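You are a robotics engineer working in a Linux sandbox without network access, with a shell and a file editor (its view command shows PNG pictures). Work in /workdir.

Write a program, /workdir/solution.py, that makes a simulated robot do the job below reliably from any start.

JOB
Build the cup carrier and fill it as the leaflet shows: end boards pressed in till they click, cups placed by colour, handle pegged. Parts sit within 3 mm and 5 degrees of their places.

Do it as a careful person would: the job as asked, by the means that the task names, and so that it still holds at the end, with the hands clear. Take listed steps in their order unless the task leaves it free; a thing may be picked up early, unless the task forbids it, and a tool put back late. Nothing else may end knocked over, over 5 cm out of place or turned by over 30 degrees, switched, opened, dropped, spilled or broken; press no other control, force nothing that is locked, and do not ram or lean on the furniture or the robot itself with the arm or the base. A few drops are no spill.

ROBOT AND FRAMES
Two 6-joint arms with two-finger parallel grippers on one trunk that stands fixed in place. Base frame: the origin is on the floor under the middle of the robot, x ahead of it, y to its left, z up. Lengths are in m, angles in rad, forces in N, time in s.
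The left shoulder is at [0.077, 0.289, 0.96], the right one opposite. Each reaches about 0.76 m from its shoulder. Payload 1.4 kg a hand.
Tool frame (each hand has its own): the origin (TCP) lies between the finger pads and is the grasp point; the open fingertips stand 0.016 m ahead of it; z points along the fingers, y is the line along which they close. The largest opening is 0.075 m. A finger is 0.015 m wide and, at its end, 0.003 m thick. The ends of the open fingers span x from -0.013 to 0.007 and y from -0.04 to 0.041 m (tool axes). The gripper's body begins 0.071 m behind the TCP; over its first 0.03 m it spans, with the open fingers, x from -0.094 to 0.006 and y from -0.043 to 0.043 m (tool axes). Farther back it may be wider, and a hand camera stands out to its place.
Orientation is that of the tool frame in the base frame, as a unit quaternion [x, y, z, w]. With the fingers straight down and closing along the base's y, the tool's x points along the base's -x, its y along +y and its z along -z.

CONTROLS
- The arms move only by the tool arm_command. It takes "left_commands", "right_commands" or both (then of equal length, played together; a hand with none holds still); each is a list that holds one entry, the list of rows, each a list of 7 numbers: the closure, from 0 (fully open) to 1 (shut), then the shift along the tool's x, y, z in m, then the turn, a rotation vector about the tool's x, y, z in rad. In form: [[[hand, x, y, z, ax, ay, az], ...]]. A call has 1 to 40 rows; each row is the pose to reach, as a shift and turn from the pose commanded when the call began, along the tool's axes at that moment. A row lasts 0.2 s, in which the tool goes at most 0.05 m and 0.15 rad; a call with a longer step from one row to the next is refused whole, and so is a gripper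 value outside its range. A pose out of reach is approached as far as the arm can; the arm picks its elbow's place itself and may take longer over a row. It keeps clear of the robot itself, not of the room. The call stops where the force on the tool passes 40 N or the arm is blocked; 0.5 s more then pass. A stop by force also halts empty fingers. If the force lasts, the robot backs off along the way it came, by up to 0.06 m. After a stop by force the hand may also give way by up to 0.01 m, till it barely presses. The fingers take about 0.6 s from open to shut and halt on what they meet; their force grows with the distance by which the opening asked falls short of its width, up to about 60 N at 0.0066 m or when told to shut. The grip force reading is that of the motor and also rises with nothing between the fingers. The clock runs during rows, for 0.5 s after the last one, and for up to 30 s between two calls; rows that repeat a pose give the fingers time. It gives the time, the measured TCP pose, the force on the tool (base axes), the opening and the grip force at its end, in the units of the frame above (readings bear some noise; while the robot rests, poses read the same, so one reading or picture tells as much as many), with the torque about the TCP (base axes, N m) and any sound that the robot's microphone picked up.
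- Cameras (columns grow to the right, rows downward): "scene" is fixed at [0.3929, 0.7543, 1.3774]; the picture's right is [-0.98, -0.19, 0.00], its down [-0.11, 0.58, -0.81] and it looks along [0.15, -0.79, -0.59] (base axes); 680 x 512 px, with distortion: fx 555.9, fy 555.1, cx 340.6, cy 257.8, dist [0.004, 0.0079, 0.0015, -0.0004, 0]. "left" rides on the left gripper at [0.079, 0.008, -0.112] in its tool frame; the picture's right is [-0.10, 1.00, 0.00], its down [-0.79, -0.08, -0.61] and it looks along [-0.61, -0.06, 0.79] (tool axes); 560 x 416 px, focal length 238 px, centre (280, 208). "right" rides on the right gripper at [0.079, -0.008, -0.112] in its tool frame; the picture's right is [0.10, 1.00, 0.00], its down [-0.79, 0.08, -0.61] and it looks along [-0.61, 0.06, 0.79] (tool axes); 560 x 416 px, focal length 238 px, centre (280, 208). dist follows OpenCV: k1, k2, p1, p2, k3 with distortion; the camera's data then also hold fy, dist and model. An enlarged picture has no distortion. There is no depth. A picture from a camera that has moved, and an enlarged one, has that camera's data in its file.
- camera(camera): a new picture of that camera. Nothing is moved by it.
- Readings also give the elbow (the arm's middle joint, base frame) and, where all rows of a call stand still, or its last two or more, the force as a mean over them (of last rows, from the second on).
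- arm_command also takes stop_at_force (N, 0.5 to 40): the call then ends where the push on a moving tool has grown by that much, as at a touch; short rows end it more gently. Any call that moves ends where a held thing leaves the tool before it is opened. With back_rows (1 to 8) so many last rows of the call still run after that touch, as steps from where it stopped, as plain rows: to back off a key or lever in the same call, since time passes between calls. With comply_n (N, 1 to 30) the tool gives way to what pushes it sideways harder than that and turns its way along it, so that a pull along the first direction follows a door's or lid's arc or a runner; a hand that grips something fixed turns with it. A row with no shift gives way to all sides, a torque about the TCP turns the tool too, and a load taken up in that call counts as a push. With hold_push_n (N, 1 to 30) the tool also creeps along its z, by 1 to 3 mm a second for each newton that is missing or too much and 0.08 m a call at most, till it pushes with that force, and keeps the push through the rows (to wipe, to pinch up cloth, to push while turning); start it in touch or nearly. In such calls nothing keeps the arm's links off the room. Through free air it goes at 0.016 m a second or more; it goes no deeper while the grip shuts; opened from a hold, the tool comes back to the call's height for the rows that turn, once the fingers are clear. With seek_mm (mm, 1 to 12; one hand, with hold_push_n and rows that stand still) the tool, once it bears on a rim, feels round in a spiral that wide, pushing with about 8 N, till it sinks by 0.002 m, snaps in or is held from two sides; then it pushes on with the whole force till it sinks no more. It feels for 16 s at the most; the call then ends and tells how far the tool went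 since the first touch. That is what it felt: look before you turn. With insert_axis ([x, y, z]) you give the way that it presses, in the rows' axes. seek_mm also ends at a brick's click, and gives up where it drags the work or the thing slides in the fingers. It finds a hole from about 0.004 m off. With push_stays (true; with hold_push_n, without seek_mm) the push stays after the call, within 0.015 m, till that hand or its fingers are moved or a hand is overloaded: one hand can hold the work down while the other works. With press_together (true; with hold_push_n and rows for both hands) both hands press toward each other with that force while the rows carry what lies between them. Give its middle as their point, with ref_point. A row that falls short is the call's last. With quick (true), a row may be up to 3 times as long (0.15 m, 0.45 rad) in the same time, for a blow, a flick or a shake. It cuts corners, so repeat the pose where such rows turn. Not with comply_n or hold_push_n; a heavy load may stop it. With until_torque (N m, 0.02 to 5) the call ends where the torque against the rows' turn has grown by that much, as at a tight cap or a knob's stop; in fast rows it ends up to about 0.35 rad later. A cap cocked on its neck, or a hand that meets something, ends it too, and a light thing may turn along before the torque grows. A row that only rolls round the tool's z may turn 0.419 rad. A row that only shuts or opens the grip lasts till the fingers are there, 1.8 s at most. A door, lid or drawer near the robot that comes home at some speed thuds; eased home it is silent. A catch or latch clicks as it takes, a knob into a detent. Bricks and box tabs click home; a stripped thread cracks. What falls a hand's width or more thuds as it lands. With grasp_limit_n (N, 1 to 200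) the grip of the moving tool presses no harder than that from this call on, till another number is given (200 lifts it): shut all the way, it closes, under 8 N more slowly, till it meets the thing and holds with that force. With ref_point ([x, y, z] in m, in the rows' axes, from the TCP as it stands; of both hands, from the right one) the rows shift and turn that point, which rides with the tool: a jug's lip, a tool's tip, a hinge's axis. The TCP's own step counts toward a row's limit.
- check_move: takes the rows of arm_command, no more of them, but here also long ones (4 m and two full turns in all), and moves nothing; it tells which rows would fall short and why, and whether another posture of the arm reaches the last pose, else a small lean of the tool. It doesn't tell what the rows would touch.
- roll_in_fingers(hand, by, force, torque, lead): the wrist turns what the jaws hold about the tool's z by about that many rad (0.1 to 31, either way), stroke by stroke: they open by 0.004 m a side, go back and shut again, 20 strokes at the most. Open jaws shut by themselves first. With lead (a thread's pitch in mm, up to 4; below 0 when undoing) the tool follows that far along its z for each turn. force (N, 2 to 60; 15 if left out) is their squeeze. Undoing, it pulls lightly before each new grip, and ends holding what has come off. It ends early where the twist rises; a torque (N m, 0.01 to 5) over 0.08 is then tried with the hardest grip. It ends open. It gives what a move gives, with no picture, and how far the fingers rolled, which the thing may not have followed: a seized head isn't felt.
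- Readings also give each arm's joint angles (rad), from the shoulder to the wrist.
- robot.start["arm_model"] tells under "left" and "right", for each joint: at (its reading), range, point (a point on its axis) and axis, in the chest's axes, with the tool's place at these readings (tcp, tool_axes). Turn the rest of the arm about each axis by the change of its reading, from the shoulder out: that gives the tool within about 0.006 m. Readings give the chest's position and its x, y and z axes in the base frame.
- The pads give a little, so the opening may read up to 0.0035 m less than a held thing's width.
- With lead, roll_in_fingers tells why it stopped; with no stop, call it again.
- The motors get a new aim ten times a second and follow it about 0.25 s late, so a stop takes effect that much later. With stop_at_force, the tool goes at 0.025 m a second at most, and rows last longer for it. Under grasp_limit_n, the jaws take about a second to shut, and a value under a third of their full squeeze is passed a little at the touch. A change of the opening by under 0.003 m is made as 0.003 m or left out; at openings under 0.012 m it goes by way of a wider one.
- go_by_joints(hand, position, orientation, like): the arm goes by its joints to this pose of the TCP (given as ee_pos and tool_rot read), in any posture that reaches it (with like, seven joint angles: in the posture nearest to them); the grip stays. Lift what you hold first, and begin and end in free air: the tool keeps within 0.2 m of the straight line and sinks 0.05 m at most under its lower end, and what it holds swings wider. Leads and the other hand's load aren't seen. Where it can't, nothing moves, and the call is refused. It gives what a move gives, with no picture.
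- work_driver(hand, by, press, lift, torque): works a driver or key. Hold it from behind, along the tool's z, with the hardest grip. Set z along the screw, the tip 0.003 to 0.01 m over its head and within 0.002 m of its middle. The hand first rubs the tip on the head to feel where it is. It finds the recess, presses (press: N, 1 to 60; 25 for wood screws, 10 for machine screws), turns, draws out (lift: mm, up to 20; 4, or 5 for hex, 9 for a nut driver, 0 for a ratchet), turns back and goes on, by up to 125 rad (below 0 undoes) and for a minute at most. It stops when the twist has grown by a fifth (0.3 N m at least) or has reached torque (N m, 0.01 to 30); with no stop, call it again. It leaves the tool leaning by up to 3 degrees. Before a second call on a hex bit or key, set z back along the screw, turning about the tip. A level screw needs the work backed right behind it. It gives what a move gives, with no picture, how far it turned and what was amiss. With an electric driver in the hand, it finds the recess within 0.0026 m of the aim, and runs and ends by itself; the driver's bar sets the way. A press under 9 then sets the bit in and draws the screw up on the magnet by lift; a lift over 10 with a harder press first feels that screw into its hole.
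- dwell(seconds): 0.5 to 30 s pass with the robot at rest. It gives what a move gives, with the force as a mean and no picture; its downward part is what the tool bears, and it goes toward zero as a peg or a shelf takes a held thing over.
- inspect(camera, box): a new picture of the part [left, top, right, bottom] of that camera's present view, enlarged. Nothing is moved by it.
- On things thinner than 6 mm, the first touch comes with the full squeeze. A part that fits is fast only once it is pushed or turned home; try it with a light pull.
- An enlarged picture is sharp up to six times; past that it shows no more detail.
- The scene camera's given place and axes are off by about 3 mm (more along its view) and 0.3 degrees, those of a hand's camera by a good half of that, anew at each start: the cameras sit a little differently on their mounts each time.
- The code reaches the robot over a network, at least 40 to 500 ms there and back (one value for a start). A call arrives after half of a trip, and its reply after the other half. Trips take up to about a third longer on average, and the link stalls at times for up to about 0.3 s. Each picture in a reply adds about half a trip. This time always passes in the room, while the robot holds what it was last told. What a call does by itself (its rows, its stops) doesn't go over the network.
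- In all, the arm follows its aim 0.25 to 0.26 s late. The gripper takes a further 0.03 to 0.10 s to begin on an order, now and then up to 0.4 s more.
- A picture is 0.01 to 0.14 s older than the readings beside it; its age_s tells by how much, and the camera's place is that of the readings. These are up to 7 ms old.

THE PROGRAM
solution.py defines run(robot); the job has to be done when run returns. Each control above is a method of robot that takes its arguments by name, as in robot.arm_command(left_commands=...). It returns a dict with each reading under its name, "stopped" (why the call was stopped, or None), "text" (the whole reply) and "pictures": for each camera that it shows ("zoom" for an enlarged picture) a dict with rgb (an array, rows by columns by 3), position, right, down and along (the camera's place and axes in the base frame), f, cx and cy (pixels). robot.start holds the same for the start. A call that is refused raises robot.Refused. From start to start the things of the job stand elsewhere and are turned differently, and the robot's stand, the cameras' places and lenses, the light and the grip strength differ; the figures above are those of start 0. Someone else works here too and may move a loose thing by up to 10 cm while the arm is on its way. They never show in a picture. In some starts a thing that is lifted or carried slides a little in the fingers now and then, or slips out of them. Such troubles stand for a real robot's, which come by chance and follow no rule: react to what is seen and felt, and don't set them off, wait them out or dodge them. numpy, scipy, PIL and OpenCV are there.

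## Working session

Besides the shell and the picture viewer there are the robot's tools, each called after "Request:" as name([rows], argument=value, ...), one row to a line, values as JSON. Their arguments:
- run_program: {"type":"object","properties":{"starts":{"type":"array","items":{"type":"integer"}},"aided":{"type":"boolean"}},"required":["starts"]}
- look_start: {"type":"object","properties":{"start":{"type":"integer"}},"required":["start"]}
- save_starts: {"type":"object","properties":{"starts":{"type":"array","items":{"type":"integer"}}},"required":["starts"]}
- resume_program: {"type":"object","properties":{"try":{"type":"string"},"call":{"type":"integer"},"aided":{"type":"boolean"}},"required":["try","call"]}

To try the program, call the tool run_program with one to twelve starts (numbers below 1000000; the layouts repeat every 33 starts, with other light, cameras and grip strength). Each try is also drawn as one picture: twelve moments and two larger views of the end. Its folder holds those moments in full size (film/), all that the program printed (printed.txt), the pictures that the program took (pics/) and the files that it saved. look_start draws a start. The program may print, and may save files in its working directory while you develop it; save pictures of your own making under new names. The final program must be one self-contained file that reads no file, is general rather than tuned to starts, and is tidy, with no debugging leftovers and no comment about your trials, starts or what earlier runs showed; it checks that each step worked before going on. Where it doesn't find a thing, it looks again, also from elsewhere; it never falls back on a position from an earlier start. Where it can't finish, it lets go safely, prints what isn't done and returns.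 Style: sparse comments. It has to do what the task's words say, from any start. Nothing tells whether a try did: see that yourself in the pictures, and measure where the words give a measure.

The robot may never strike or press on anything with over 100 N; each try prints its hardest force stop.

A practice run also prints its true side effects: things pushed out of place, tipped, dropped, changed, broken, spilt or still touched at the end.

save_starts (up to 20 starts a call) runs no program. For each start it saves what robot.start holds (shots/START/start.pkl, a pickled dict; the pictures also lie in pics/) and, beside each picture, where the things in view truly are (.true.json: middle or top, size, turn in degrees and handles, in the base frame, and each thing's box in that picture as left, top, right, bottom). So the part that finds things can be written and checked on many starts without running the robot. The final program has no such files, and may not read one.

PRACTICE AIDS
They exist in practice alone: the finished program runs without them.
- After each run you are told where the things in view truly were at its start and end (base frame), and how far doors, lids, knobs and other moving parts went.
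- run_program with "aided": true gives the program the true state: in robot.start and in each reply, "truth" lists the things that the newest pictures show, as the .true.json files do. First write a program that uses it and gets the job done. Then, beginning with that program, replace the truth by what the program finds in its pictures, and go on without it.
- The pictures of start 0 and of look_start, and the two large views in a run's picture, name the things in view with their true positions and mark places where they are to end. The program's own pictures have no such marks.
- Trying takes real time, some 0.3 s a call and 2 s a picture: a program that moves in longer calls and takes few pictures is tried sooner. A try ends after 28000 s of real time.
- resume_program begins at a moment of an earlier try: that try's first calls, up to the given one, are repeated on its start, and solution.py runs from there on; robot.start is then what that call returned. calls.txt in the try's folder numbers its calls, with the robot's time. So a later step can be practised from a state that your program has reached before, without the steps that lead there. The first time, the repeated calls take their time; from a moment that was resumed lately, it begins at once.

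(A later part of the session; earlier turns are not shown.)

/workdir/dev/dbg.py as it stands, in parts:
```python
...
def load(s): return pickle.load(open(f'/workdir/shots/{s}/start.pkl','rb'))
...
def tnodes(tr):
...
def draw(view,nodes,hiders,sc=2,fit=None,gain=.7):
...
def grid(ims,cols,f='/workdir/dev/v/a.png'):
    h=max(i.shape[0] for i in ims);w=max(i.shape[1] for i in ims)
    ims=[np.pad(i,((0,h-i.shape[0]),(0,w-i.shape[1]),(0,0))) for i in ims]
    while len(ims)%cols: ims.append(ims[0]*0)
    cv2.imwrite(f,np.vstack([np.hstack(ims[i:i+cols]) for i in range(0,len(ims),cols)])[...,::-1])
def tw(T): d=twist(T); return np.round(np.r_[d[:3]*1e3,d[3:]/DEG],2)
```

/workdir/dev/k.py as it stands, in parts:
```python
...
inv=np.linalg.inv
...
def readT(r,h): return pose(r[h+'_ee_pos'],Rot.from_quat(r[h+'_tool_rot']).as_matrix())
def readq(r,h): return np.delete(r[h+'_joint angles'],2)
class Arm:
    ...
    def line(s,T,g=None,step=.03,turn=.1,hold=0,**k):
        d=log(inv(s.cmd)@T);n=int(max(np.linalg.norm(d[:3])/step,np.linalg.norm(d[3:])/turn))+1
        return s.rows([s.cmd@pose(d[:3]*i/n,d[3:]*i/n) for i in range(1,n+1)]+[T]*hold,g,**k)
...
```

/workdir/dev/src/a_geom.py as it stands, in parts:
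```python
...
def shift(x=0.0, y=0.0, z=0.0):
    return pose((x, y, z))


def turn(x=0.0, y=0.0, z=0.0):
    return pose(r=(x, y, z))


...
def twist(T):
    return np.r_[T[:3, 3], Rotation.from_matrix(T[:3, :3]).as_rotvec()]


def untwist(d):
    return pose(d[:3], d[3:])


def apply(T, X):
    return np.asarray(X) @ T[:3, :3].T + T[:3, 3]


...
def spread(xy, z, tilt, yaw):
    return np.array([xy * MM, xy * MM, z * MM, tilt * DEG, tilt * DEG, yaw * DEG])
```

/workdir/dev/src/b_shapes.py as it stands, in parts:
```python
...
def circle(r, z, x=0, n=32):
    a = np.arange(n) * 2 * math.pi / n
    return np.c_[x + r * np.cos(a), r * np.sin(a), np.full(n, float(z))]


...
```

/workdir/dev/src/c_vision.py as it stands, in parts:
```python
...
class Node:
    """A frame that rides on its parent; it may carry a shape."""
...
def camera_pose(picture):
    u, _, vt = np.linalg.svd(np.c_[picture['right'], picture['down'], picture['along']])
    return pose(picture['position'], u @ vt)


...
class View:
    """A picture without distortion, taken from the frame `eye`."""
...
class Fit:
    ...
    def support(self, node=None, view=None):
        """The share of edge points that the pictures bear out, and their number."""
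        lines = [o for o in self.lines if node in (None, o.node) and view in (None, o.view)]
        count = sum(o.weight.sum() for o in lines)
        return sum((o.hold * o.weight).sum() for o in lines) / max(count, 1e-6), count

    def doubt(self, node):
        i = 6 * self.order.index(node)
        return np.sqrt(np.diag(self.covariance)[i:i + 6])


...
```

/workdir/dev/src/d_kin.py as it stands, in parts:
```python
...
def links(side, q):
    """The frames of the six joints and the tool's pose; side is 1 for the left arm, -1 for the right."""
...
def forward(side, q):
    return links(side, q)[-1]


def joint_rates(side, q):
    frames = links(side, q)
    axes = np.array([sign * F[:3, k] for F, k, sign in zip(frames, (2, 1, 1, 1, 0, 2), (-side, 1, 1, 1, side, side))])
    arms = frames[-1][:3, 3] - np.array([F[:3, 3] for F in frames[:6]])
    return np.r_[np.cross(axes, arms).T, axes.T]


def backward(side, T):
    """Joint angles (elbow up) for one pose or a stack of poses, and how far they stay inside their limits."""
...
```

Request:
run_program(starts=[23,5,1], aided=true)

```text
start 23: the program crashed; ended at 219 s after 248 calls; force stops 0; side effects: none; picture: runs/008_start23/film.png
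truly, at the start (base frame, m): carrier base middle [0.476, 0.038, 0.737], turned -2.0 degrees; long slat middle [0.459, 0.317, 0.761], turned 5.0 degrees; long slat middle [0.462, 0.281, 0.761], turned 5.0 degrees; long slat middle [0.465, 0.245, 0.761], turned 5.0 degrees; cross slat middle [0.453, 0.389, 0.757], turned -85.0 degrees; cross slat middle [0.456, 0.353, 0.757], turned -85.0 degrees; tall tea cup middle [0.343, -0.149, 0.766], turned 138.0 degrees; tall tea cup middle [0.458, -0.24, 0.766], turned 8.0 degrees; tall tea cup middle [0.35, -0.23, 0.766], turned 92.0 degrees; tall tea cup middle [0.543, -0.182, 0.766], turned -129.0 degrees; tall tea cup middle [0.449, -0.147, 0.766], turned 91.0 degrees; tall tea cup middle [0.607, -0.309, 0.766], turned 172.0 degrees; handle bar middle [0.624, -0.057, 0.738], turned 88.0 degrees; handle peg middle [0.328, -0.433, 0.737], turned 101.0 degrees; handle peg middle [0.579, -0.422, 0.737], turned 81.0 degrees; end board middle [0.447, 0.461, 0.805], turned -85.0 degrees
truly, at the end (base frame, m): carrier base middle [0.476, 0.038, 0.737], turned -2.0 degrees; long slat middle [0.459, 0.317, 0.761], turned 5.0 degrees; long slat middle [0.462, 0.281, 0.761], turned 5.0 degrees; long slat middle [0.465, 0.245, 0.761], turned 5.0 degrees; cross slat middle [0.453, 0.389, 0.757], turned -85.0 degrees; cross slat middle [0.456, 0.353, 0.757], turned -85.0 degrees; tall tea cup middle [0.343, -0.149, 0.766], turned 138.0 degrees; tall tea cup middle [0.458, -0.24, 0.766], turned 8.0 degrees; tall tea cup middle [0.35, -0.23, 0.766], turned 92.0 degrees; tall tea cup middle [0.543, -0.182, 0.766], turned -129.0 degrees; tall tea cup middle [0.449, -0.147, 0.766], turned 91.0 degrees; tall tea cup middle [0.607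, -0.309, 0.766], turned 172.0 degrees; handle bar middle [0.624, -0.057, 0.738], turned 88.0 degrees; handle peg middle [0.328, -0.433, 0.737], turned 101.0 degrees; handle peg middle [0.579, -0.422, 0.737], turned 81.0 degrees; end board middle [0.447, 0.461, 0.805], turned -85.0 degrees
Traceback (most recent call last):
  File "solution.py", line 22, in run
    T=k.down([B[0,3]+.02,B[1,3]+side*0.01,.86],-side*.6,.3);a.go(shift(z=.08)@T);a.line(T)
                                                            ~~~~^^^^^^^^^^^^^^^^
  File "/workdir/dev/k.py", line 40, in go
    s.r=s.robot.go_by_joints(hand=s.h,position=T[:3,3].tolist(),orientation=Rot.from_matrix(T[:3,:3]).as_quat().tolist());s.cmd=T.copy();return s.r
        ~~~~~~~~~~~~~~~~~~~~^^^^^^^^^^^^^^^^^^^^^^^^^^^^^^^^^^^^^^^^^^^^^^^^^^^^^^^^^^^^^^^^^^^^^^^^^^^^^^^^^^^^^^^^^^^^^
Refused: it found no way there; nothing moved

start 5: the program crashed; ended at 63 s after 69 calls; force stops 0; side effects: none; picture: runs/008_start5/film.png
truly, at the start (base frame, m): carrier base middle [0.543, 0.094, 0.737], turned 87.0 degrees; long slat middle [0.483, 0.329, 0.761], turned 12.0 degrees; long slat middle [0.49, 0.294, 0.761], turned 12.0 degrees; long slat middle [0.498, 0.259, 0.761], turned 12.0 degrees; cross slat middle [0.467, 0.399, 0.757], turned -78.0 degrees; cross slat middle [0.475, 0.364, 0.757], turned -78.0 degrees; tall tea cup middle [0.368, -0.149, 0.766], turned -37.0 degrees; tall tea cup middle [0.448, -0.218, 0.766], turned -3.0 degrees; tall tea cup middle [0.402, -0.329, 0.766], turned 159.0 degrees; tall tea cup middle [0.588, -0.135, 0.766], turned 55.0 degrees; tall tea cup middle [0.504, -0.097, 0.766], turned -128.0 degrees; tall tea cup middle [0.566, -0.231, 0.766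], turned 34.0 degrees; handle bar middle [0.478, -0.43, 0.738], turned -177.0 degrees; handle peg middle [0.478, -0.31, 0.761], turned -2.0 degrees; handle peg middle [0.602, -0.355, 0.737], turned 26.0 degrees; end board middle [0.451, 0.47, 0.805], turned -78.0 degrees
truly, at the end (base frame, m): carrier base middle [0.543, 0.094, 0.737], turned 87.0 degrees; long slat middle [0.483, 0.329, 0.761], turned 12.0 degrees; long slat middle [0.49, 0.294, 0.761], turned 12.0 degrees; long slat middle [0.498, 0.259, 0.761], turned 12.0 degrees; cross slat middle [0.467, 0.399, 0.757], turned -78.0 degrees; cross slat middle [0.475, 0.364, 0.757], turned -78.0 degrees; tall tea cup middle [0.368, -0.149, 0.766], turned -37.0 degrees; tall tea cup middle [0.448, -0.218, 0.766], turned -3.0 degrees; tall tea cup middle [0.402, -0.329, 0.766], turned 159.0 degrees; tall tea cup middle [0.588, -0.135, 0.766], turned 55.0 degrees; tall tea cup middle [0.504, -0.097, 0.766], turned -128.0 degrees; tall tea cup middle [0.566, -0.231, 0.766], turned 34.0 degrees; handle bar middle [0.478, -0.43, 0.738], turned -177.0 degrees; handle peg middle [0.478, -0.31, 0.761], turned -2.0 degrees; handle peg middle [0.602, -0.355, 0.737], turned 26.0 degrees; end board middle [0.451, 0.47, 0.805], turned -78.0 degrees
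Traceback (most recent call last):
  File "solution.py", line 22, in run
    T=k.down([B[0,3]+.02,B[1,3]+side*0.01,.86],-side*.6,.3);a.go(shift(z=.08)@T);a.line(T)
                                                            ~~~~^^^^^^^^^^^^^^^^
  File "/workdir/dev/k.py", line 40, in go
    s.r=s.robot.go_by_joints(hand=s.h,position=T[:3,3].tolist(),orientation=Rot.from_matrix(T[:3,:3]).as_quat().tolist());s.cmd=T.copy();return s.r
        ~~~~~~~~~~~~~~~~~~~~^^^^^^^^^^^^^^^^^^^^^^^^^^^^^^^^^^^^^^^^^^^^^^^^^^^^^^^^^^^^^^^^^^^^^^^^^^^^^^^^^^^^^^^^^^^^^
Refused: it found no way there; nothing moved

start 1: the program ran to its end; ended at 397 s after 330 calls; force stops 0; side effects: none; picture: runs/008_start1/film.png
truly, at the start (base frame, m): carrier base middle [0.449, -0.005, 0.737], turned 9.0 degrees; long slat middle [0.536, 0.221, 0.761], turned -21.0 degrees; long slat middle [0.523, 0.188, 0.761], turned -21.0 degrees; long slat middle [0.51, 0.154, 0.761], turned -21.0 degrees; cross slat middle [0.562, 0.289, 0.757], turned -111.0 degrees; cross slat middle [0.549, 0.255, 0.757], turned -111.0 degrees; tall tea cup middle [0.388, -0.175, 0.766], turned 101.0 degrees; tall tea cup middle [0.407, -0.3, 0.766], turned -160.0 degrees; tall tea cup middle [0.363, -0.426, 0.766], turned 133.0 degrees; tall tea cup middle [0.469, -0.153, 0.766], turned -124.0 degrees; tall tea cup middle [0.581, -0.162, 0.766], turned -103.0 degrees; tall tea cup middle [0.524, -0.273, 0.766], turned -42.0 degrees; handle bar middle [0.631, -0.345, 0.738], turned -85.0 degrees; handle peg middle [0.405, -0.5, 0.737], turned 46.0 degrees; handle peg middle [0.457, -0.372, 0.737], turned 55.0 degrees; end board middle [0.588, 0.356, 0.805], turned -111.0 degrees
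truly, at the end (base frame, m): carrier base middle [0.449, -0.005, 0.737], turned 9.0 degrees; long slat middle [0.536, 0.221, 0.761], turned -21.0 degrees; long slat middle [0.523, 0.188, 0.761], turned -21.0 degrees; long slat middle [0.51, 0.154, 0.761], turned -21.0 degrees; cross slat middle [0.562, 0.289, 0.757], turned -111.0 degrees; cross slat middle [0.549, 0.255, 0.757], turned -111.0 degrees; tall tea cup middle [0.388, -0.175, 0.766], turned 101.0 degrees; tall tea cup middle [0.407, -0.3, 0.766], turned -160.0 degrees; tall tea cup middle [0.363, -0.426, 0.766], turned 133.0 degrees; tall tea cup middle [0.469, -0.153, 0.766], turned -124.0 degrees; tall tea cup middle [0.581, -0.162, 0.766], turned -103.0 degrees; tall tea cup middle [0.524, -0.273, 0.766], turned -42.0 degrees; handle bar middle [0.631, -0.345, 0.738], turned -85.0 degrees; handle peg middle [0.405, -0.5, 0.737], turned 46.0 degrees; handle peg middle [0.457, -0.372, 0.737], turned 55.0 degrees; end board middle [0.588, 0.356, 0.805], turned -111.0 degrees
```

```bash
cd /workdir/dev
cat > t2.py <<'E'
from dbg import *
import k
tr,start,out=pickle.load(open('../runs/008_start1/z.pkl','rb'))
N=tnodes(tr)
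nodes=[n for kk,n in N.items() if kk[0] in 'pb'];hid=list(N.values())
sc=Node('sc',None,camera_pose(start['pictures']['scene']));T0=sc.T.copy()
V=[View(o['p'],sc) for o in out if o['kind']=='scene']
fr={sc:spread(3,3,.3,.3),N['base']:spread(.5,0,0,.5),N['rack']:spread(.5,0,0,.5),N['bar']:spread(.5,0,0,.5)}
f=Fit(V,nodes,hid,fr,[(30,3,15,6)]+COARSE);
f=Fit(V,nodes,hid,{**fr,**{N[f'p{i}']:np.array([1e-3,3e-4,0,.02,0,.005]) for i in range(7)}},FINE)
print(f.support(),tw(inv(T0)@sc.T),tw(N['base'].T),[tw(N[f'p{i}'].T) for i in range(7)])
ims=[draw(v,nodes,hid,1.3,f) for v in V];grid(ims,2)
res=[]
for o in out:
    if o['kind'] not in('big','lash'):continue
    p=o['p'];h=o['h'];r=o['r'];H=k.readT(r,h);E0=camera_pose(p)
    eye=Node('eye',None,E0.copy());v=View(p,eye);w=r[h+'_grip_width']
    G=[Node('f',FINGERS[i],inv(E0)@H@shift(y=(i-.5)*w),eye) for i in (0,1)]+[Node('p',PALM,inv(E0)@H,eye)]
    best=None
    for a,b in [(0,0),(3,0),(-3,0),(0,3),(0,-3)]:
        eye.T=E0@turn(a*DEG,b*DEG,0)
        f=Fit([v],nodes,hid+G,{eye:spread(10,10,4,4)},[(30,3,15,6)]+COARSE)
        if best is None or f.support()[0]>best[0]:best=(f.support()[0],eye.T.copy(),f)
    eye.T=best[1];C=inv(H)@E0
    o['E']=eye.T.copy();o['sup']=best[0];o['cov']=best[2].covariance
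    Ht=eye.T@inv(C)
    print(o['kind'],h,o.get('j',''),round(best[0],2),k.readq(r,h),'tool err',tw(inv(H)@Ht),np.round(best[2].doubt(eye)[:3]*1e3,1))
    res.append({kk:vv for kk,vv in o.items() if kk!='p'}|{'E0':E0})
pickle.dump(res,open('cal1.pkl','wb'))
E
python3 t2.py
```

```text
(np.float64(0.7685798166886754), np.float64(2318.603545989502)) [  3.5    3.66 -10.93   0.03   0.08   0.21] [449.    -5.15 730.     0.    -0.     9.3 ] [array([   0.01, -108.15,    6.  ,   -0.62,   -0.  ,   -0.03]), array([  0.05, -72.11,   6.  ,  -0.69,   0.  ,   0.  ]), array([  0.05, -36.06,   6.  ,  -0.77,  -0.  ,  -0.04]), array([-0.09,  0.16,  6.  , -0.05,  0.  , -0.  ]), array([-0.05, 36.18,  6.  , -0.17,  0.  ,  0.  ]), array([-0.08, 72.05,  6.  , -0.01,  0.  ,  0.05]), array([ -0.01, 107.87,   6.  ,  -0.08,  -0.  ,  -0.  ])]
big left  0.82 [ 0.768  0.105  1.878  0.974  1.719 -1.93 ] tool err [-3.42  9.2  -6.24 -1.12  2.42  2.25] [1.5 1.5 0.8]
big left  0.79 [0.298 0.771 0.906 1.431 1.396 0.396] tool err [ 1.1  -0.27  0.15 -1.08 -2.73  2.96] [0.6 0.8 0.3]
big left  0.82 [0.679 0.028 2.018 0.738 1.792 1.061] tool err [ 2.56 -1.34 -5.01  0.74 -2.52  2.25] [0.8 1.2 0.4]
big left  0.82 [0.56  0.67  1.255 1.077 1.618 1.084] tool err [ 4.61 -1.28 -1.64  0.63 -2.7   2.67] [0.6 0.9 0.4]
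big left  0.79 [0.764 0.11  2.166 0.204 1.665 0.634] tool err [ 0.8  -2.05 -3.98 -0.39 -2.53  2.75] [0.6 0.8 0.4]
big left  0.79 [ 0.511  0.155  1.765  1.155  1.278 -1.436] tool err [-2.87  5.05 -1.15 -2.31  1.31  3.44] [1.4 2.4 1.4]
big left  0.77 [ 0.525  0.272  1.635  0.73   1.716 -0.278] tool err [-2.9  -0.44 -6.19 -2.35 -1.59  2.44] [1.3 1.  0.7]
big left  0.82 [ 0.66   0.82   0.942  1.23   1.45  -0.902] tool err [-5.06  3.94 -0.7  -2.6   0.6   2.74] [2.4 1.9 0.6]
big left  0.79 [ 0.464  0.735  0.935  1.269  1.545 -0.044] tool err [-1.93 -2.43 -1.91 -2.01 -1.96  2.85] [0.7 1.  0.6]
big left  0.84 [0.504 0.834 0.62  1.398 1.414 1.388] tool err [ 4.03  0.07  0.32  1.15 -2.37  2.84] [1.9 1.8 1.2]
big left  0.8 [0.588 0.305 1.731 0.723 1.588 0.721] tool err [ 1.23 -1.38 -2.81 -0.19 -2.64  2.55] [0.5 0.8 0.4]
big left  0.75 [ 0.489  0.272  1.901  0.433  1.347 -0.567] tool err [-3.98  0.5  -3.69 -2.26 -0.75  3.34] [1.4 0.7 0.4]
big left  0.79 [ 0.635  0.471  1.424  1.122  1.323 -0.925] tool err [-5.02  3.72 -0.89 -2.76  0.74  2.89] [2.3 1.7 1. ]
big left  0.76 [0.74  0.354 1.841 0.492 2.023 0.304] tool err [-1.04 -1.19 -5.95 -1.38 -2.47  1.95] [0.5 0.5 0.2]
big left  0.8 [ 0.71  -0.079  2.264  0.328  1.539 -0.48 ] tool err [-5.14  1.04 -5.59 -2.01 -1.08  3.1 ] [1.9 1.1 0.8]
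big left  0.81 [ 0.642  0.606  1.147  1.119  1.571 -0.251] tool err [-4.54 -3.9  -1.73 -2.4  -1.37  2.86] [1.5 1.  0.5]
big left  0.79 [ 0.885  0.225  1.674  0.866  1.815 -0.058] tool err [-4.47 -1.87 -4.4  -1.83 -1.58  2.4 ] [1.7 1.2 0.7]
big left  0.84 [ 0.613  0.815  0.846  1.332  1.395 -1.208] tool err [-6.58  3.48 -0.58 -2.58  1.07  3.1 ] [1.9 2.9 0.9]
big left  0.79 [ 0.377 -0.068  2.25   0.522  0.948 -0.586] tool err [-2.09  1.86 -3.56 -1.93 -0.17  4.16] [1.7 1.1 0.6]
big left  0.81 [1.094 0.522 1.501 0.796 2.211 1.499] tool err [ 7.79 -2.34 -6.14  1.34 -2.33  2.01] [0.5 0.8 0.4]
big left  0.84 [ 0.862  0.897  0.906  1.155  1.752 -1.138] tool err [-7.41  5.45 -3.03 -1.97  0.43  2.43] [1.7 2.3 0.7]
big left  0.8 [ 0.454  0.077  2.044  0.773  1.031 -0.93 ] tool err [-1.91  3.05 -1.18 -2.2   0.34  4.09] [1.8 1.2 1.2]
lash left 0 0.8 [0.59  0.895 1.007 0.948 1.574 0.019] tool err [-1.27 -3.7  -1.38 -1.92 -2.07  2.91] [0.8 0.6 0.3]
lash left 0 0.8 [0.621 0.892 1.03  0.932 1.58  0.019] tool err [-1.49 -0.67 -0.87 -2.01 -1.98  2.59] [0.7 0.6 0.3]
lash left 0 0.8 [0.661 0.888 1.031 0.93  1.578 0.019] tool err [-1.45 -0.57 -0.22 -1.9  -2.01  2.59] [0.6 0.6 0.2]
lash left 0 0.79 [0.627 0.892 1.026 0.937 1.576 0.019] tool err [-1.28 -3.29 -0.9  -1.94 -2.01  2.92] [0.7 0.6 0.3]
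lash left 1 0.78 [0.627 0.869 1.026 0.935 1.576 0.019] tool err [-1.3  -3.34 -0.65 -1.9  -1.88  2.97] [0.8 0.7 0.3]
lash left 1 0.78 [0.627 0.871 1.026 0.935 1.578 0.021] tool err [-1.87 -3.2  -1.49 -1.85 -2.02  2.93] [0.8 0.7 0.3]
lash left 1 0.78 [0.627 0.915 1.026 0.935 1.578 0.019] tool err [-1.27 -3.3  -1.36 -1.85 -2.14  2.86] [0.6 0.5 0.3]
lash left 1 0.78 [0.625 0.911 1.026 0.932 1.578 0.021] tool err [-1.   -3.24 -0.47 -1.96 -2.02  2.92] [0.7 0.5 0.3]
lash left 4 0.79 [0.627 0.901 1.026 0.934 1.548 0.019] tool err [-1.21 -2.33  0.02 -2.01 -1.96  2.89] [0.6 0.5 0.3]
lash left 4 0.79 [0.625 0.901 1.026 0.934 1.573 0.019] tool err [-1.32 -3.23 -0.5  -1.91 -2.03  2.84] [0.7 0.5 0.3]
lash left 4 0.79 [0.627 0.899 1.026 0.935 1.614 0.019] tool err [-1.29 -2.79 -1.1  -1.9  -1.98  2.76] [0.7 0.6 0.3]
lash left 4 0.79 [0.627 0.899 1.025 0.937 1.583 0.019] tool err [-1.24 -2.64 -0.68 -2.04 -2.04  2.82] [0.7 0.6 0.3]
lash left 5 0.79 [ 0.625  0.899  1.025  0.937  1.581 -0.007] tool err [-1.28 -2.95 -0.82 -2.06 -1.95  2.77] [0.7 0.6 0.3]
lash left 5 0.78 [0.625 0.897 1.026 0.934 1.58  0.016] tool err [-1.26 -2.71 -0.64 -2.01 -2.01  2.89] [0.7 0.6 0.3]
lash left 5 0.78 [0.627 0.897 1.026 0.932 1.581 0.056] tool err [-1.26 -2.63 -0.54 -1.84 -2.01  2.9 ] [0.7 0.6 0.3]
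lash left 5 0.78 [0.625 0.897 1.026 0.934 1.58  0.03 ] tool err [-1.25 -2.65 -0.71 -1.92 -1.99  2.78] [0.7 0.6 0.3]
big right  0.82 [ 0.901 -0.094  2.176  0.602  1.504 -0.311] tool err [ 7.29 -5.25  1.96 -0.03  1.47 -1.75] [1.2 1.5 0.8]
big right  0.77 [0.923 0.71  1.136 1.323 2.089 1.494] tool err [-2.96 -4.09  6.09  1.64  0.31 -2.2 ] [0.7 0.9 0.4]
big right  0.81 [ 0.37   0.251  1.958  0.473  1.091 -1.276] tool err [ 4.28  2.08  1.87 -0.61 -0.12 -1.12] [1.2 0.9 0.6]
big right  0.8 [ 0.468  0.26   1.911  0.649  1.183 -1.485] tool err [ 5.64  1.65  1.54 -0.48 -0.21 -0.95] [1.  1.  0.7]
big right  0.84 [0.517 0.609 1.328 1.012 1.604 0.709] tool err [-1.85 -5.8   1.57  0.79  1.15 -1.54] [0.4 0.9 0.5]
big right  0.82 [ 0.808  0.143  1.932  0.812  1.698 -1.733] tool err [ 4.06  3.4   4.75 -1.21 -0.48 -1.84] [0.9 1.3 1. ]
big right  0.84 [0.916 0.623 1.258 1.038 1.939 0.459] tool err [ 1.59 -7.99  5.11  0.68  1.51 -2.21] [0.7 1.1 0.3]
big right  0.83 [0.489 0.449 1.546 0.841 1.477 1.058] tool err [-3.32 -5.83  2.3   1.34  0.64 -1.53] [0.7 1.  0.6]
big right  0.82 [0.677 0.445 1.635 0.784 1.82  0.812] tool err [-0.62 -6.55  3.78  1.06  1.38 -2.07] [0.4 0.7 0.4]
big right  0.81 [ 0.942  0.81   1.07   1.375  1.749 -1.023] tool err [ 5.23 -2.79  4.87 -0.77  0.68 -1.52] [1.1 0.8 0.8]
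big right  0.82 [ 0.431  0.714  0.838  1.326  1.246 -1.548] tool err [ 3.47  1.77  0.53 -0.74  0.37 -1.07] [1.6 2.2 0.6]
big right  0.83 [1.031 0.49  1.599 0.763 2.07  0.529] tool err [ 3.06 -7.63  6.37  0.95  1.55 -2.65] [0.7 0.9 0.4]
big right  0.83 [0.787 0.192 1.742 0.881 1.955 0.745] tool err [ 0.96 -6.07  3.88  1.02  1.17 -2.34] [0.5 1.  0.5]
big right  0.84 [ 0.873  0.461  1.449  1.     1.651 -0.284] tool err [ 5.07 -6.52  2.61 -0.25  1.59 -1.69] [1.5 1.3 0.5]
big right  0.84 [0.759 0.096 1.937 0.698 1.857 0.766] tool err [ 1.84 -5.87  2.91  0.91  1.29 -2.46] [0.5 1.  0.5]
big right  0.83 [ 0.846  0.161  1.888  0.728  1.48  -0.295] tool err [ 5.21 -5.73  0.8  -0.06  1.77 -1.6 ] [1.1 1.3 0.6]
big right  0.83 [ 0.681  0.635  1.007  1.328  1.482 -1.918] tool err [ 0.56  2.94  3.56 -0.9  -0.35 -1.63] [0.8 1.4 0.7]
big right  0.83 [ 0.625  0.138  1.862  0.66   1.58  -0.152] tool err [ 4.47 -2.63  2.38 -0.4   1.34 -1.95] [1.2 1.1 0.4]
big right  0.84 [ 0.745  0.229  1.658  0.873  1.576 -0.066] tool err [ 4.26 -6.33  1.79 -0.12  1.43 -1.67] [1.2 1.3 0.4]
big right  0.81 [0.867 0.503 1.44  1.063 2.021 1.283] tool err [-3.03 -5.97  4.59  1.67  0.73 -2.25] [0.6 0.9 0.4]
big right  0.77 [0.929 0.984 0.679 1.393 2.086 1.574] tool err [-2.9  -4.7   7.48  1.89 -0.02 -2.42] [0.5 0.6 0.3]
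big right  0.82 [ 0.871  0.433  1.6    1.059  1.761 -1.599] tool err [ 2.    2.69  5.63 -0.98 -0.11 -1.98] [1.3 1.5 1.2]
```

```bash
cd /workdir/dev; cat > t3.py <<'E'
from dbg import *
import k
from scipy.optimize import least_squares
res=pickle.load(open('cal1.pkl','rb'))
def qread(side,r,h):
    q=k.readq(r,h).copy();T=k.readT(r,h);q0=q.copy()
    for i in range(2):
        F=forward(side,q);J=joint_rates(side,q);e=np.r_[T[:3,3]-F[:3,3],twist(T@inv(F))[3:]]
        W=np.r_[[1/1e-4]*3,[1/6e-4]*3]
        q+=np.linalg.lstsq(np.r_[J*W[:,None],np.eye(6)/6e-4],np.r_[e*W,(q0-q)/6e-4],rcond=None)[0]
    return q
def grav(side,q):
    F=links(side,q);ms=[(1,[0,0,.132],1.2),(2,[.12,0,.05],.9),(3,[0,0,-.04],.45),(4,[0,0,0],.35),(5,[0,0,-.07],.6)]
    t=np.zeros(6)
    for j,(kk,sg) in enumerate(zip((2,1,1,1,0,2),(-side,1,1,1,side,side))):
        for i,c,m in ms:
            if i>=j: t[j]+=sg*F[j][:3,kk]@np.cross(apply(F[i],c)-F[j][:3,3],[0,0,-9.8*m])
    return t
if __name__=='__main__':
  for h,side in (('left',1),('right',-1)):
    D=[o for o in res if o['h']==h]
    Q=np.array([qread(side,o['r'],h) for o in D]);Qc=np.array([backward(side,o['cmd'])[0] for o in D])
    C=np.mean([twist(inv(forward(side,q))@o['E0']) for q,o in zip(Q,D)],0);print('cam',C*1e3,np.std([twist(inv(forward(side,q))@o['E0']) for q,o in zip(Q,D)],0)*1e3)
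    S=np.sign(Q-np.r_[Q[:1]*0,Q[:-1]])
    for i in range(1,len(S)):
        small=np.abs(Q[i]-Q[i-1])<.006;S[i,small]=S[i-1,small]
    G=np.array([grav(side,q) for q in Q])
    L=[np.linalg.cholesky(np.linalg.inv(o['cov'][:6,:6]*.5+np.diag([3e-4]*3+[1e-3]*3)**2)).T for o in D]
    for name,use in (('off',[0]),('off+g',[0,1]),('off+g+lash',[0,1,2]),('+sag',[0,1,2,3])):
        def err(x,w=True):
            e=[]
            for q,s,g,o,l in zip(Q,S,G,D,L):
                dq=x[12:18]+(1 in use)*x[18:24]*g+(2 in use)*x[24:30]*s+(3 in use)*x[30:36]*np.sign(g)
                E=untwist(x[:6])@forward(side,q+dq)@untwist(C)@untwist(x[6:12]);d=twist(inv(E)@o['E'])
                e.append(l@d if w else d)
            if not w:return np.array(e)
            return np.r_[np.ravel(e),x[:3]/.002,x[3:6]/.003,x[6:9]/.0015,x[9:12]/.003,x[12:18]/.05,x[18:24]/.03,x[24:36]/.01]
        s=least_squares(err,np.zeros(36));x=s.x
        print(h,name,round(s.cost),'rms',err(x,False).std(0)*np.r_[[1e3]*3,[57.3]*3]);print('  world',x[:6]*1e3,'cam',x[6:12]*1e3,'\n  off',x[12:18]/DEG,'g',x[18:24]/DEG,'\n  lash',x[24:30]/DEG,x[30:36]/DEG)
    print('cmd-read',np.c_[(Qc-Q)[:8]*1e3,S[:8]].round(0))
E
python3 t3.py
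```

```text
cam [  78.7034    7.4765 -112.5486 -495.7464 -547.5575 1600.9047] [0.2457 0.24   0.1519 0.7662 0.8161 0.5706]
left off 255 rms [1.0589 0.7129 0.5712 0.148  0.1501 0.1454]
  world [  2.2829   2.5345   0.6331   3.9928 -12.0927  -1.2272] cam [ 1.052   0.8849 -3.0602 -2.3718  3.2324  1.9976] 
  off [ 0.4167  1.0316  0.0944 -2.537   1.3185 -2.2165] g [0. 0. 0. 0. 0. 0.] 
  lash [0. 0. 0. 0. 0. 0.] [0. 0. 0. 0. 0. 0.]
left off+g 223 rms [0.9691 0.8048 0.5366 0.1592 0.1492 0.1264]
  world [  2.4464   1.8032  -1.4846   4.2537 -10.9158  -1.4227] cam [ 1.238   0.3272 -2.7205 -4.003   2.6933  1.4605] 
  off [ 0.4337 -0.012  -0.3935 -2.2665  1.3921 -2.2039] g [0.     0.052  0.1366 0.3099 0.3934 0.    ] 
  lash [0. 0. 0. 0. 0. 0.] [0. 0. 0. 0. 0. 0.]
left off+g+lash 123 rms [0.8779 0.8088 0.4642 0.1503 0.1304 0.1072]
  world [  3.5267   2.7989  -2.089    5.3706 -12.9421  -1.9991] cam [ 1.3611  0.8565 -3.3125 -3.3618  2.7928  1.4632] 
  off [ 0.2875  0.3324 -0.2892 -2.2297  1.2508 -2.2278] g [ 0.      0.0416  0.0765  0.1751  0.2623 -0.    ] 
  lash [-0.1093 -0.0153 -0.0035 -0.0212 -0.0569 -0.0322] [0. 0. 0. 0. 0. 0.]
left +sag 119 rms [0.8977 0.805  0.4666 0.1473 0.134  0.1011]
  world [  3.7696   2.9602  -2.1669   5.5253 -13.2461  -2.1389] cam [ 1.3726  0.878  -3.3085 -3.3141  2.8162  1.4749] 
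  off [ 0.277   0.3298 -0.2584 -2.1375  1.2436 -2.2331] g [0.     0.0414 0.0725 0.1547 0.0969 0.    ] 
  lash [-0.1086 -0.016  -0.0025 -0.0236 -0.0505 -0.0283] [-0.      0.0132 -0.0103 -0.0855  0.027  -0.024 ]
cmd-read [[  1.  -7.   7.  -4.   7.  -9.   1.   1.   1.   1.   1.  -1.]
 [  0.  11.  -7.   0.  -7.  11.  -1.   1.  -1.   1.  -1.   1.]
 [  5. -16.  15.  -7.   7.   8.   1.  -1.   1.  -1.   1.   1.]
 [ -4.  18. -22.  13.  -8.   6.  -1.   1.  -1.   1.  -1.   1.]
 [  3. -12.   6.  -6.   3. -10.   1.  -1.   1.  -1.   1.  -1.]
 [ -4.   7. -12.   6.  -5.  -2.  -1.   1.  -1.   1.  -1.  -1.]
 [  3.  14. -15.  -2.   6.   5.   1.   1.  -1.  -1.   1.   1.]
 [  4.  16. -17.   7.  -7.  -6.   1.   1.  -1.   1.  -1.  -1.]]
cam [  79.2923   -7.7265 -112.6803 -533.2058 -483.3136 1415.5222] [0.3198 0.5863 0.2146 1.2161 0.638  0.6166]
right off 246 rms [0.7934 1.2796 0.8792 0.2145 0.1942 0.1092]
  world [11.6065 -2.09   -2.8208 -1.1666 -9.0499  7.4587] cam [ 0.3435  1.9875 -1.0926  0.1691 -3.4225 -3.0371] 
  off [-0.8596  0.3976  0.6621  0.7871 -0.6942 -1.9727] g [0. 0. 0. 0. 0. 0.] 
  lash [0. 0. 0. 0. 0. 0.] [0. 0. 0. 0. 0. 0.]
right off+g 211 rms [0.7161 1.2463 0.7216 0.2267 0.1784 0.0913]
  world [12.1973 -1.9589 -4.9282 -2.2652 -9.1669  7.8553] cam [ 0.411   1.2835 -0.3793 -0.3546 -3.3833 -3.0523] 
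  off [-0.9653 -0.5504  1.5442  1.0201 -0.7393 -2.0453] g [ 0.      0.0603 -0.1913  0.7975  0.4785  0.    ] 
  lash [0. 0. 0. 0. 0. 0.] [0. 0. 0. 0. 0. 0.]
right off+g+lash 141 rms [0.6663 1.1313 0.6493 0.205  0.1605 0.1055]
  world [10.4266 -1.727  -3.8437 -1.5577 -8.1966  6.7099] cam [ 0.446   1.5483 -0.7725 -0.7794 -3.0924 -2.8524] 
  off [-0.9046 -0.0956  0.9083  0.9282 -0.6579 -2.0937] g [-0.      0.047  -0.1066  0.6676  0.1723 -0.    ] 
  lash [-0.1242 -0.0254  0.0008  0.0219 -0.1027 -0.0086] [0. 0. 0. 0. 0. 0.]
right +sag 125 rms [0.681  1.0862 0.6236 0.1858 0.1488 0.0942]
  world [ 9.7889 -2.8079 -3.6307 -2.2526 -7.4061  6.1398] cam [ 0.4511  1.5107 -0.7946 -0.0117 -3.3078 -3.0183] 
  off [-0.8219  0.0138  1.0348  0.8675 -0.6534 -2.0602] g [-0.      0.0347 -0.1488  0.4196 -0.8496  0.    ] 
  lash [-0.1278 -0.0195  0.0041  0.0192 -0.0826 -0.0282] [-0.      0.0006  0.0414  0.0977  0.1262  0.0296]
cmd-read [[  5. -12.  10.  -7.  -3.   8.   1.  -1.   1.   1.   1.  -1.]
 [  6.  15. -10.   6.  15.   7.   1.   1.  -1.   1.   1.   1.]
 [ -5. -14.   5.  -4. -12.  -7.  -1.  -1.   1.  -1.  -1.  -1.]
 [  6.   8.  -6.   3.   7.  -7.   1.   1.  -1.   1.   1.  -1.]
 [  5.  18. -17.  13.   7.   2.   1.   1.  -1.   1.   1.   1.]
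 [  5. -15.  11. -10.   8.  -9.   1.  -1.   1.  -1.   1.  -1.]
 [  6.  16. -13.   9.  12.   6.   1.   1.  -1.   1.   1.   1.]
 [  5. -16.  11.  -4. -12.   6.  -1.  -1.   1.  -1.  -1.   1.]]
```

```bash
cd /workdir/dev; python3 -c "import matplotlib" ; cat > t4.py <<'E'
from t3 import *
tr,start,out=pickle.load(open('../runs/008_start1/z.pkl','rb'))
im=np.full((900,1800,3),255,np.uint8)
for row,(h,side) in enumerate((('left',1),('right',-1))):
    D=[o for o in out if o.get('h')==h and o['kind'] in('fric','dwell')]
    Q=np.array([qread(side,o['r'],h) for o in D]);Qc=np.array([backward(side,o['cmd'])[0] for o in D])
    for j in range(6):
        x0,y0=150+300*j,225+450*row
        cv2.line(im,(x0-140,y0),(x0+140,y0),(0,0,0));cv2.line(im,(x0,y0-200),(x0,y0+200),(0,0,0))
        for t in range(-40,41,10): cv2.circle(im,(x0+int(t*3.5),y0),2,(0,0,0),-1);cv2.circle(im,(x0,y0-int(t*5)),2,(0,0,0),-1)
        for i in range(1,len(D)):
            a=(Qc[i,j]-Q[i-1,j])*1e3;b=(Q[i,j]-Q[i-1,j])*1e3
            cv2.circle(im,(x0+int(a*3.5),y0-int(b*5)),3,(255,0,0) if D[i]['kind']=='dwell' else (0,0,255),-1)
grid([im],1)
E
python3 t4.py
```

```text
Traceback (most recent call last):
  File "<string>", line 1, in <module>
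    import matplotlib
ModuleNotFoundError: No module named 'matplotlib'
```

View /workdir/dev/v/a.png

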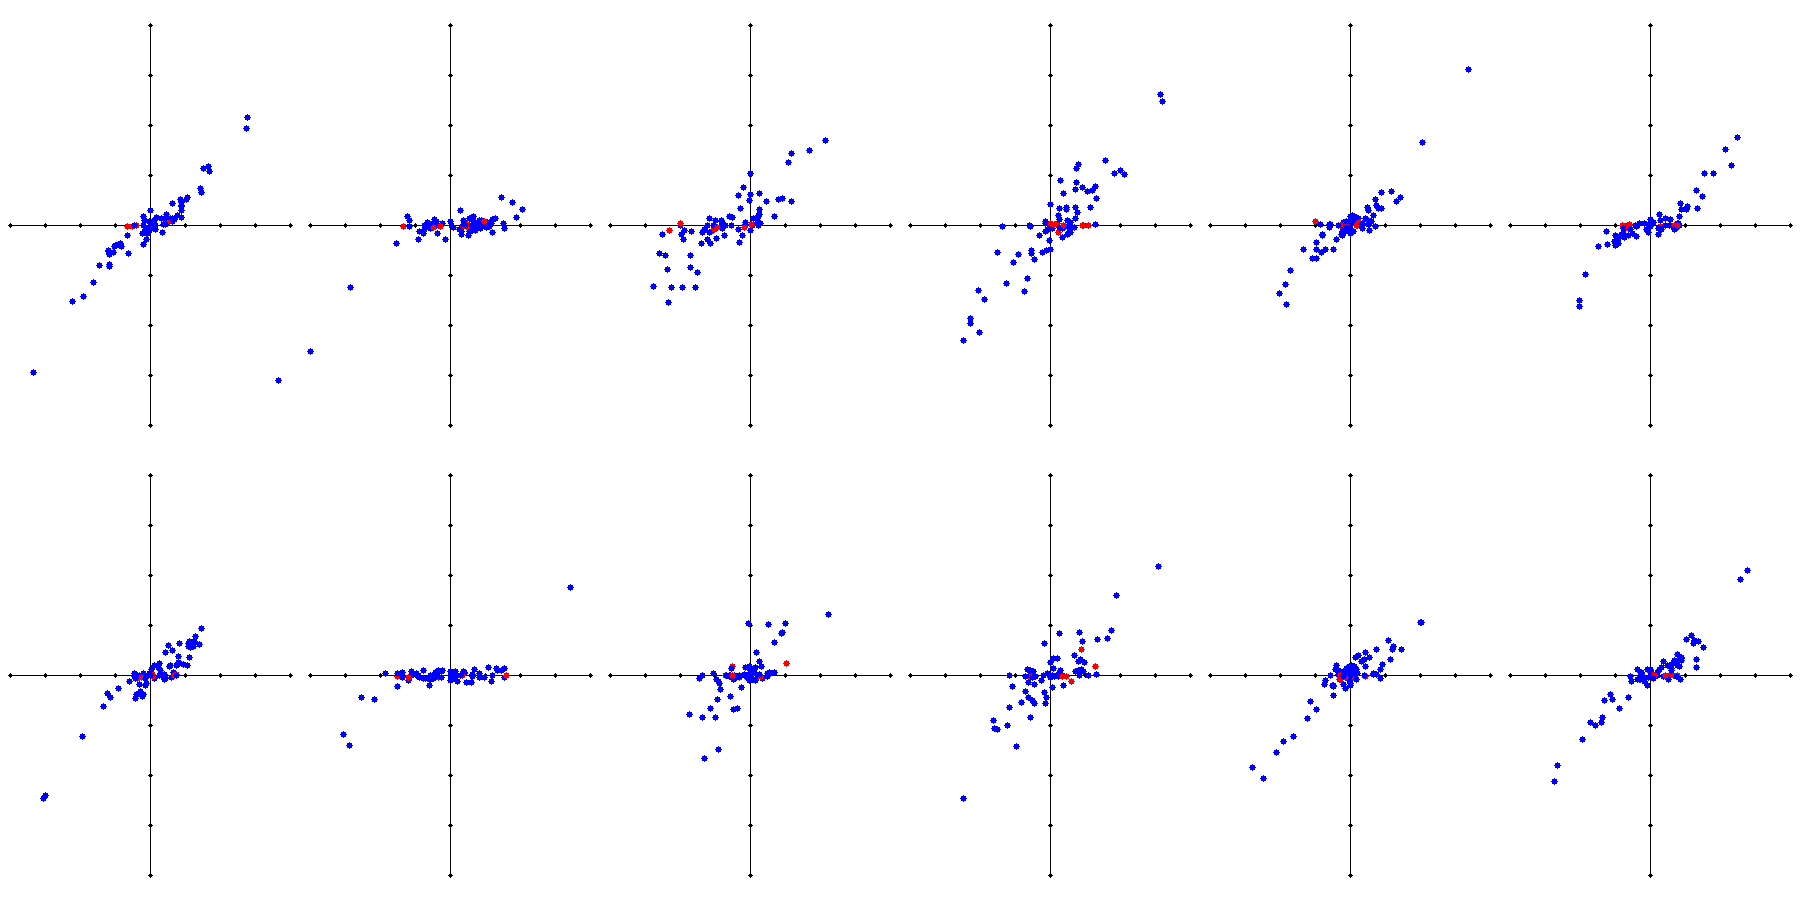

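```bash
cd /workdir/dev
python3 - <<'E'
from t3 import *
tr,start,out=pickle.load(open('../runs/008_start1/z.pkl','rb'))
for h,side in (('left',1),('right',-1)):
    D=[o for o in out if o.get('h')==h and o['kind'] in('fric','dwell')]
    Q=np.array([qread(side,o['r'],h) for o in D]);Qc=np.array([backward(side,o['cmd'])[0] for o in D])
    if side==1:
      for i in range(1,34): print(D[i]['kind'][0],'dcmd',((Qc[i]-Qc[i-1])*1e3).round(0),'dq',((Q[i]-Q[i-1])*1e3).round(0),'lag',((Qc[i]-Q[i])*1e3).round(0),(tw(inv(forward(side,Q[i]))@D[i]['cmd'])).round(1))
    A=np.c_[Qc[1:]-Q[:-1],Qc[1:]-Qc[:-1]];B=Q[1:]-Q[:-1]
    X=np.linalg.lstsq(np.c_[A,np.ones(len(A))],B,rcond=None)[0];print(X.T.round(2),(B-np.c_[A,np.ones(len(A))]@X).std(0)*1e3)
E
```

```text
d dcmd [0. 0. 0. 0. 0. 0.] dq [-0. -0. -1.  1.  1. -0.] lag [ -6. -13. -10.   2. -11.  -7.] [-6.2  1.6 -7.8  0.6 -1.2  0. ]
f dcmd [ -2.  22.  -2.  11.  -8. -14.] dq [ -4.   1.  -0.   0. -12. -15.] lag [ -5.   8. -12.  13.  -7.  -5.] [0.7 1.6 0.5 0.3 0.5 0. ]
f dcmd [-7.  2.  2.  8. -3.  1.] dq [-8. -0. -0. 11. -5. -2.] lag [ -4.   9. -10.   9.  -5.  -2.] [ 1.1  1.3  1.8  0.2  0.5 -0.1]
f dcmd [ 12.   6.  -2. -10.  -6.  10.] dq [ 2.  1. -1. -5. -7.  5.] lag [  6.  15. -10.   4.  -4.   4.] [ 1.  -3.6  4.3  0.3  0.5  0. ]
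f dcmd [ 1. -8.  2. -9.  1.  3.] dq [ 1.  1. -1. -6.  0. -1.] lag [ 5.  6. -7.  0. -4.  8.] [-0.9 -3.5  1.2  0.3 -0.1 -0.2]
f dcmd [ 1. -7.  4.  6.  2. -0.] dq [ 1. -3.  6. -1. -0.  0.] lag [  6.   1. -10.   7.  -2.   8.] [-1.3 -3.4 -1.6  0.2 -0.1 -0.1]
f dcmd [-2. -1.  1. -2. -0. -0.] dq [-1.  1.  1.  1.  0. -1.] lag [ 5. -1. -9.  4. -2.  8.] [-2.4 -3.2 -2.2  0.2 -0.4 -0.2]
f dcmd [ -2.  -4.  10. -10.  -0.  15.] dq [ 2.  0.  0. -0.  1. 12.] lag [ 2. -5.  1. -6. -3. 11.] [-2.4 -1.8 -2.   0.2 -0.6 -0.5]
f dcmd [-2. -6. 11.  5.  6. -0.] dq [-2. -0.  5. -1. -1.  4.] lag [  1. -11.   7.   0.   4.   7.] [-0.3 -0.  -3.6 -0.2 -0.2 -0.3]
f dcmd [  8.  19.   5. -23.   8. -17.] dq [  4.   1.  14. -20.   7.  -3.] lag [ 5.  6. -3. -3.  5. -7.] [-0.1 -1.3  2.5 -0.2  0.   0.7]
f dcmd [ -4.  -3. -23.  25.   1.  12.] dq [ 1. -0. -2. 10.  1.  1.] lag [  0.   4. -23.  11.   5.   3.] [-4.4  0.5 -3.2 -0.3 -0.5 -0.2]
d dcmd [0. 0. 0. 0. 0. 0.] dq [-0. -0. -1. -0.  1. -0.] lag [  1.   4. -22.  11.   4.   3.] [-3.9  0.  -2.9 -0.2 -0.4 -0.2]
f dcmd [ 5. -0. -4.  0. -4. -3.] dq [ 1.  0. -6.  4. -2. -0.] lag [  5.   4. -21.   8.   2.   0.] [-4.1 -2.2 -2.6 -0.  -0.5  0.2]
f dcmd [ 4.  2.  9. -2.  5. -1.] dq [ 4. -0.  1. -1.  2. -0.] lag [  5.   6. -13.   7.   5.  -0.] [-1.4 -1.7 -0.4 -0.2 -0.   0.3]
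f dcmd [ 4. -5. 11.  1.  1.  1.] dq [ 3.  0. -2. 12.  1.  0.] lag [ 6.  0. -0. -4.  5. -0.] [-1.  -2.1  0.2 -0.2 -0.2  0.3]
f dcmd [  9.   5. -13.  22.   2.  22.] dq [12. -2. -1. 10.  4. 15.] lag [  4.   7. -12.   8.   3.   6.] [-0.6 -1.5  0.4 -0.2  0.1 -0.2]
f dcmd [-23. -19. -15.  -0.   2.  -2.] dq [-14.   1. -12.   4.  -1.  -0.] lag [ -5. -13. -16.   4.   7.   4.] [-7.4  3.  -8.8 -0.4 -1.4 -0.5]
f dcmd [-11.   6.  24. -24.  -2.  -2.] dq [-11.   1.   5. -21.   1.   2.] lag [-5. -8.  3.  1.  3.  1.] [-0.8  2.9 -2.8 -0.2 -0.2 -0.3]
f dcmd [ 3.  4.  2.  4. -1.  2.] dq [ 2.  0.  5.  3.  1. -2.] lag [-4. -4. -0.  1.  1.  4.] [-0.7  1.9 -1.6 -0.1 -0.1 -0.5]
f dcmd [ 4. -4. -3. -1.  8. -5.] dq [ 3. -1. -3.  4.  4.  1.] lag [-3. -7.  0. -4.  5. -1.] [-2.6  2.4 -2.6 -0.3 -0.6 -0.1]
f dcmd [-30.  10. -18. -17.   9. -17.] dq [-30.   3.  -6. -13.   6. -10.] lag [ -4.  -0. -11.  -8.   9.  -9.] [-5.8  3.7 -1.8 -0.6 -1.1  0.3]
f dcmd [ 13.   3.  -9.   3. -11.  -1.] dq [ 5. -1. -0. -7. -2. -2.] lag [  4.   5. -20.   2.  -1.  -8.] [-5.1 -2.2 -1.9  0.1 -0.8  0.7]
d dcmd [0. 0. 0. 0. 0. 0.] dq [ 0. -0.  1. -1.  0.  0.] lag [  4.   5. -21.   4.  -1.  -8.] [-4.8 -2.  -1.9  0.1 -0.7  0.7]
f dcmd [-3.  7.  2. -4. -0.  4.] dq [-1.  1. -1. -5. -0. -0.] lag [  2.  11. -18.   5.  -1.  -4.] [-2.1 -1.   1.4  0.1 -0.1  0.3]
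f dcmd [-2. -5. -5. 11.  1. -4.] dq [ -1.   1. -13.  13.   0.  -2.] lag [  1.   5. -10.   3.   0.  -6.] [-1.6 -0.2 -0.1  0.  -0.2  0.4]
f dcmd [-13. -10.  32.  -0.  20.   2.] dq [-5. -1. 17.  3. 17. -0.] lag [-7. -5.  5. -1.  4. -4.] [-0.   4.3 -1.3 -0.3 -0.1 -0.2]
f dcmd [ 5. -4. -2. -1. -9. -6.] dq [ 0. -1.  1.  1. -5. -3.] lag [-2. -8.  2. -2. -0. -6.] [-1.6  1.4 -2.8 -0.  -0.4  0.2]
f dcmd [ 8. -0.  1. -3.  0.  0.] dq [ 4. -2.  3. -5.  2. -0.] lag [ 2. -6. -0. -1. -2. -6.] [-1.8 -0.9 -2.8  0.1 -0.4  0.4]
f dcmd [ 2. -1.  1.  4.  0.  3.] dq [ 0.  0. 10. -3. -1.  0.] lag [  4.  -8. -10.   6.  -0.  -4.] [-3.7 -1.8 -5.5  0.1 -0.7  0.4]
f dcmd [  5. -33. -14.   7.  -9.  10.] dq [  2. -25.  -9.   8.  -7.   1.] lag [  7. -15. -15.   5.  -3.   4.] [-7.2 -4.5 -9.7  0.4 -1.4  0.1]
f dcmd [10.  6. 12. -5.  5. -5.] dq [11. -3.  3. -3.  0. -2.] lag [ 6. -6. -6.  3.  2.  1.] [-3.  -2.8 -4.2  0.  -0.6  0.3]
f dcmd [ 5.  2.  1. -2. -1. -4.] dq [ 6. -0. -0. -1.  1.  1.] lag [ 5. -4. -5.  1.  0. -4.] [-2.4 -2.5 -2.9  0.1 -0.5  0.5]
f dcmd [ 1.  1. -9.  6. -9. -6.] dq [ 1.  0. -4.  7. -5. -4.] lag [  4.  -3. -10.   0.  -3.  -6.] [-4.1 -2.5 -3.3  0.3 -0.8  0.6]
[[ 0.43 -0.01 -0.    0.02 -0.03  0.04  0.23  0.03  0.05  0.02  0.05 -0.01 -0.  ]
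 [-0.03  0.23  0.01  0.    0.09  0.07 -0.08  0.19 -0.02 -0.02 -0.16 -0.07 -0.  ]
 [-0.02 -0.03  0.3  -0.07 -0.06  0.05  0.1   0.11  0.17  0.08  0.14 -0.    0.  ]
 [ 0.04  0.02  0.1   0.62  0.03 -0.05 -0.1  -0.08 -0.13  0.09 -0.06  0.07 -0.  ]
 [ 0.06 -0.06 -0.01 -0.04  0.35 -0.07 -0.01  0.02  0.05  0.03  0.32  0.11  0.  ]
 [-0.03 -0.06  0.01  0.05  0.13  0.23  0.09  0.08  0.   -0.08 -0.09  0.34  0.  ]] [1.9038 2.6869 3.2524 3.5637 1.9964 1.7839]
[[ 0.19 -0.01  0.04  0.    0.09 -0.03  0.4   0.03 -0.03 -0.   -0.    0.09 -0.  ]
 [-0.03  0.12  0.07  0.12  0.04  0.13  0.12  0.18  0.04 -0.24 -0.04 -0.1  -0.  ]
 [-0.1   0.04  0.39  0.    0.11 -0.1   0.06  0.04  0.06  0.09 -0.18  0.03  0.  ]
 [ 0.26  0.04  0.13  0.54 -0.1   0.1  -0.13 -0.12 -0.05  0.07  0.06 -0.06 -0.  ]
 [-0.01 -0.03 -0.01  0.04  0.34 -0.05 -0.01  0.07 -0.02 -0.02  0.24  0.09 -0.  ]
 [-0.08 -0.06 -0.09  0.02  0.12  0.52  0.    0.17  0.01 -0.03 -0.07  0.07 -0.  ]] [1.4942 1.8388 2.9203 3.0897 1.8667 1.917 ]
```

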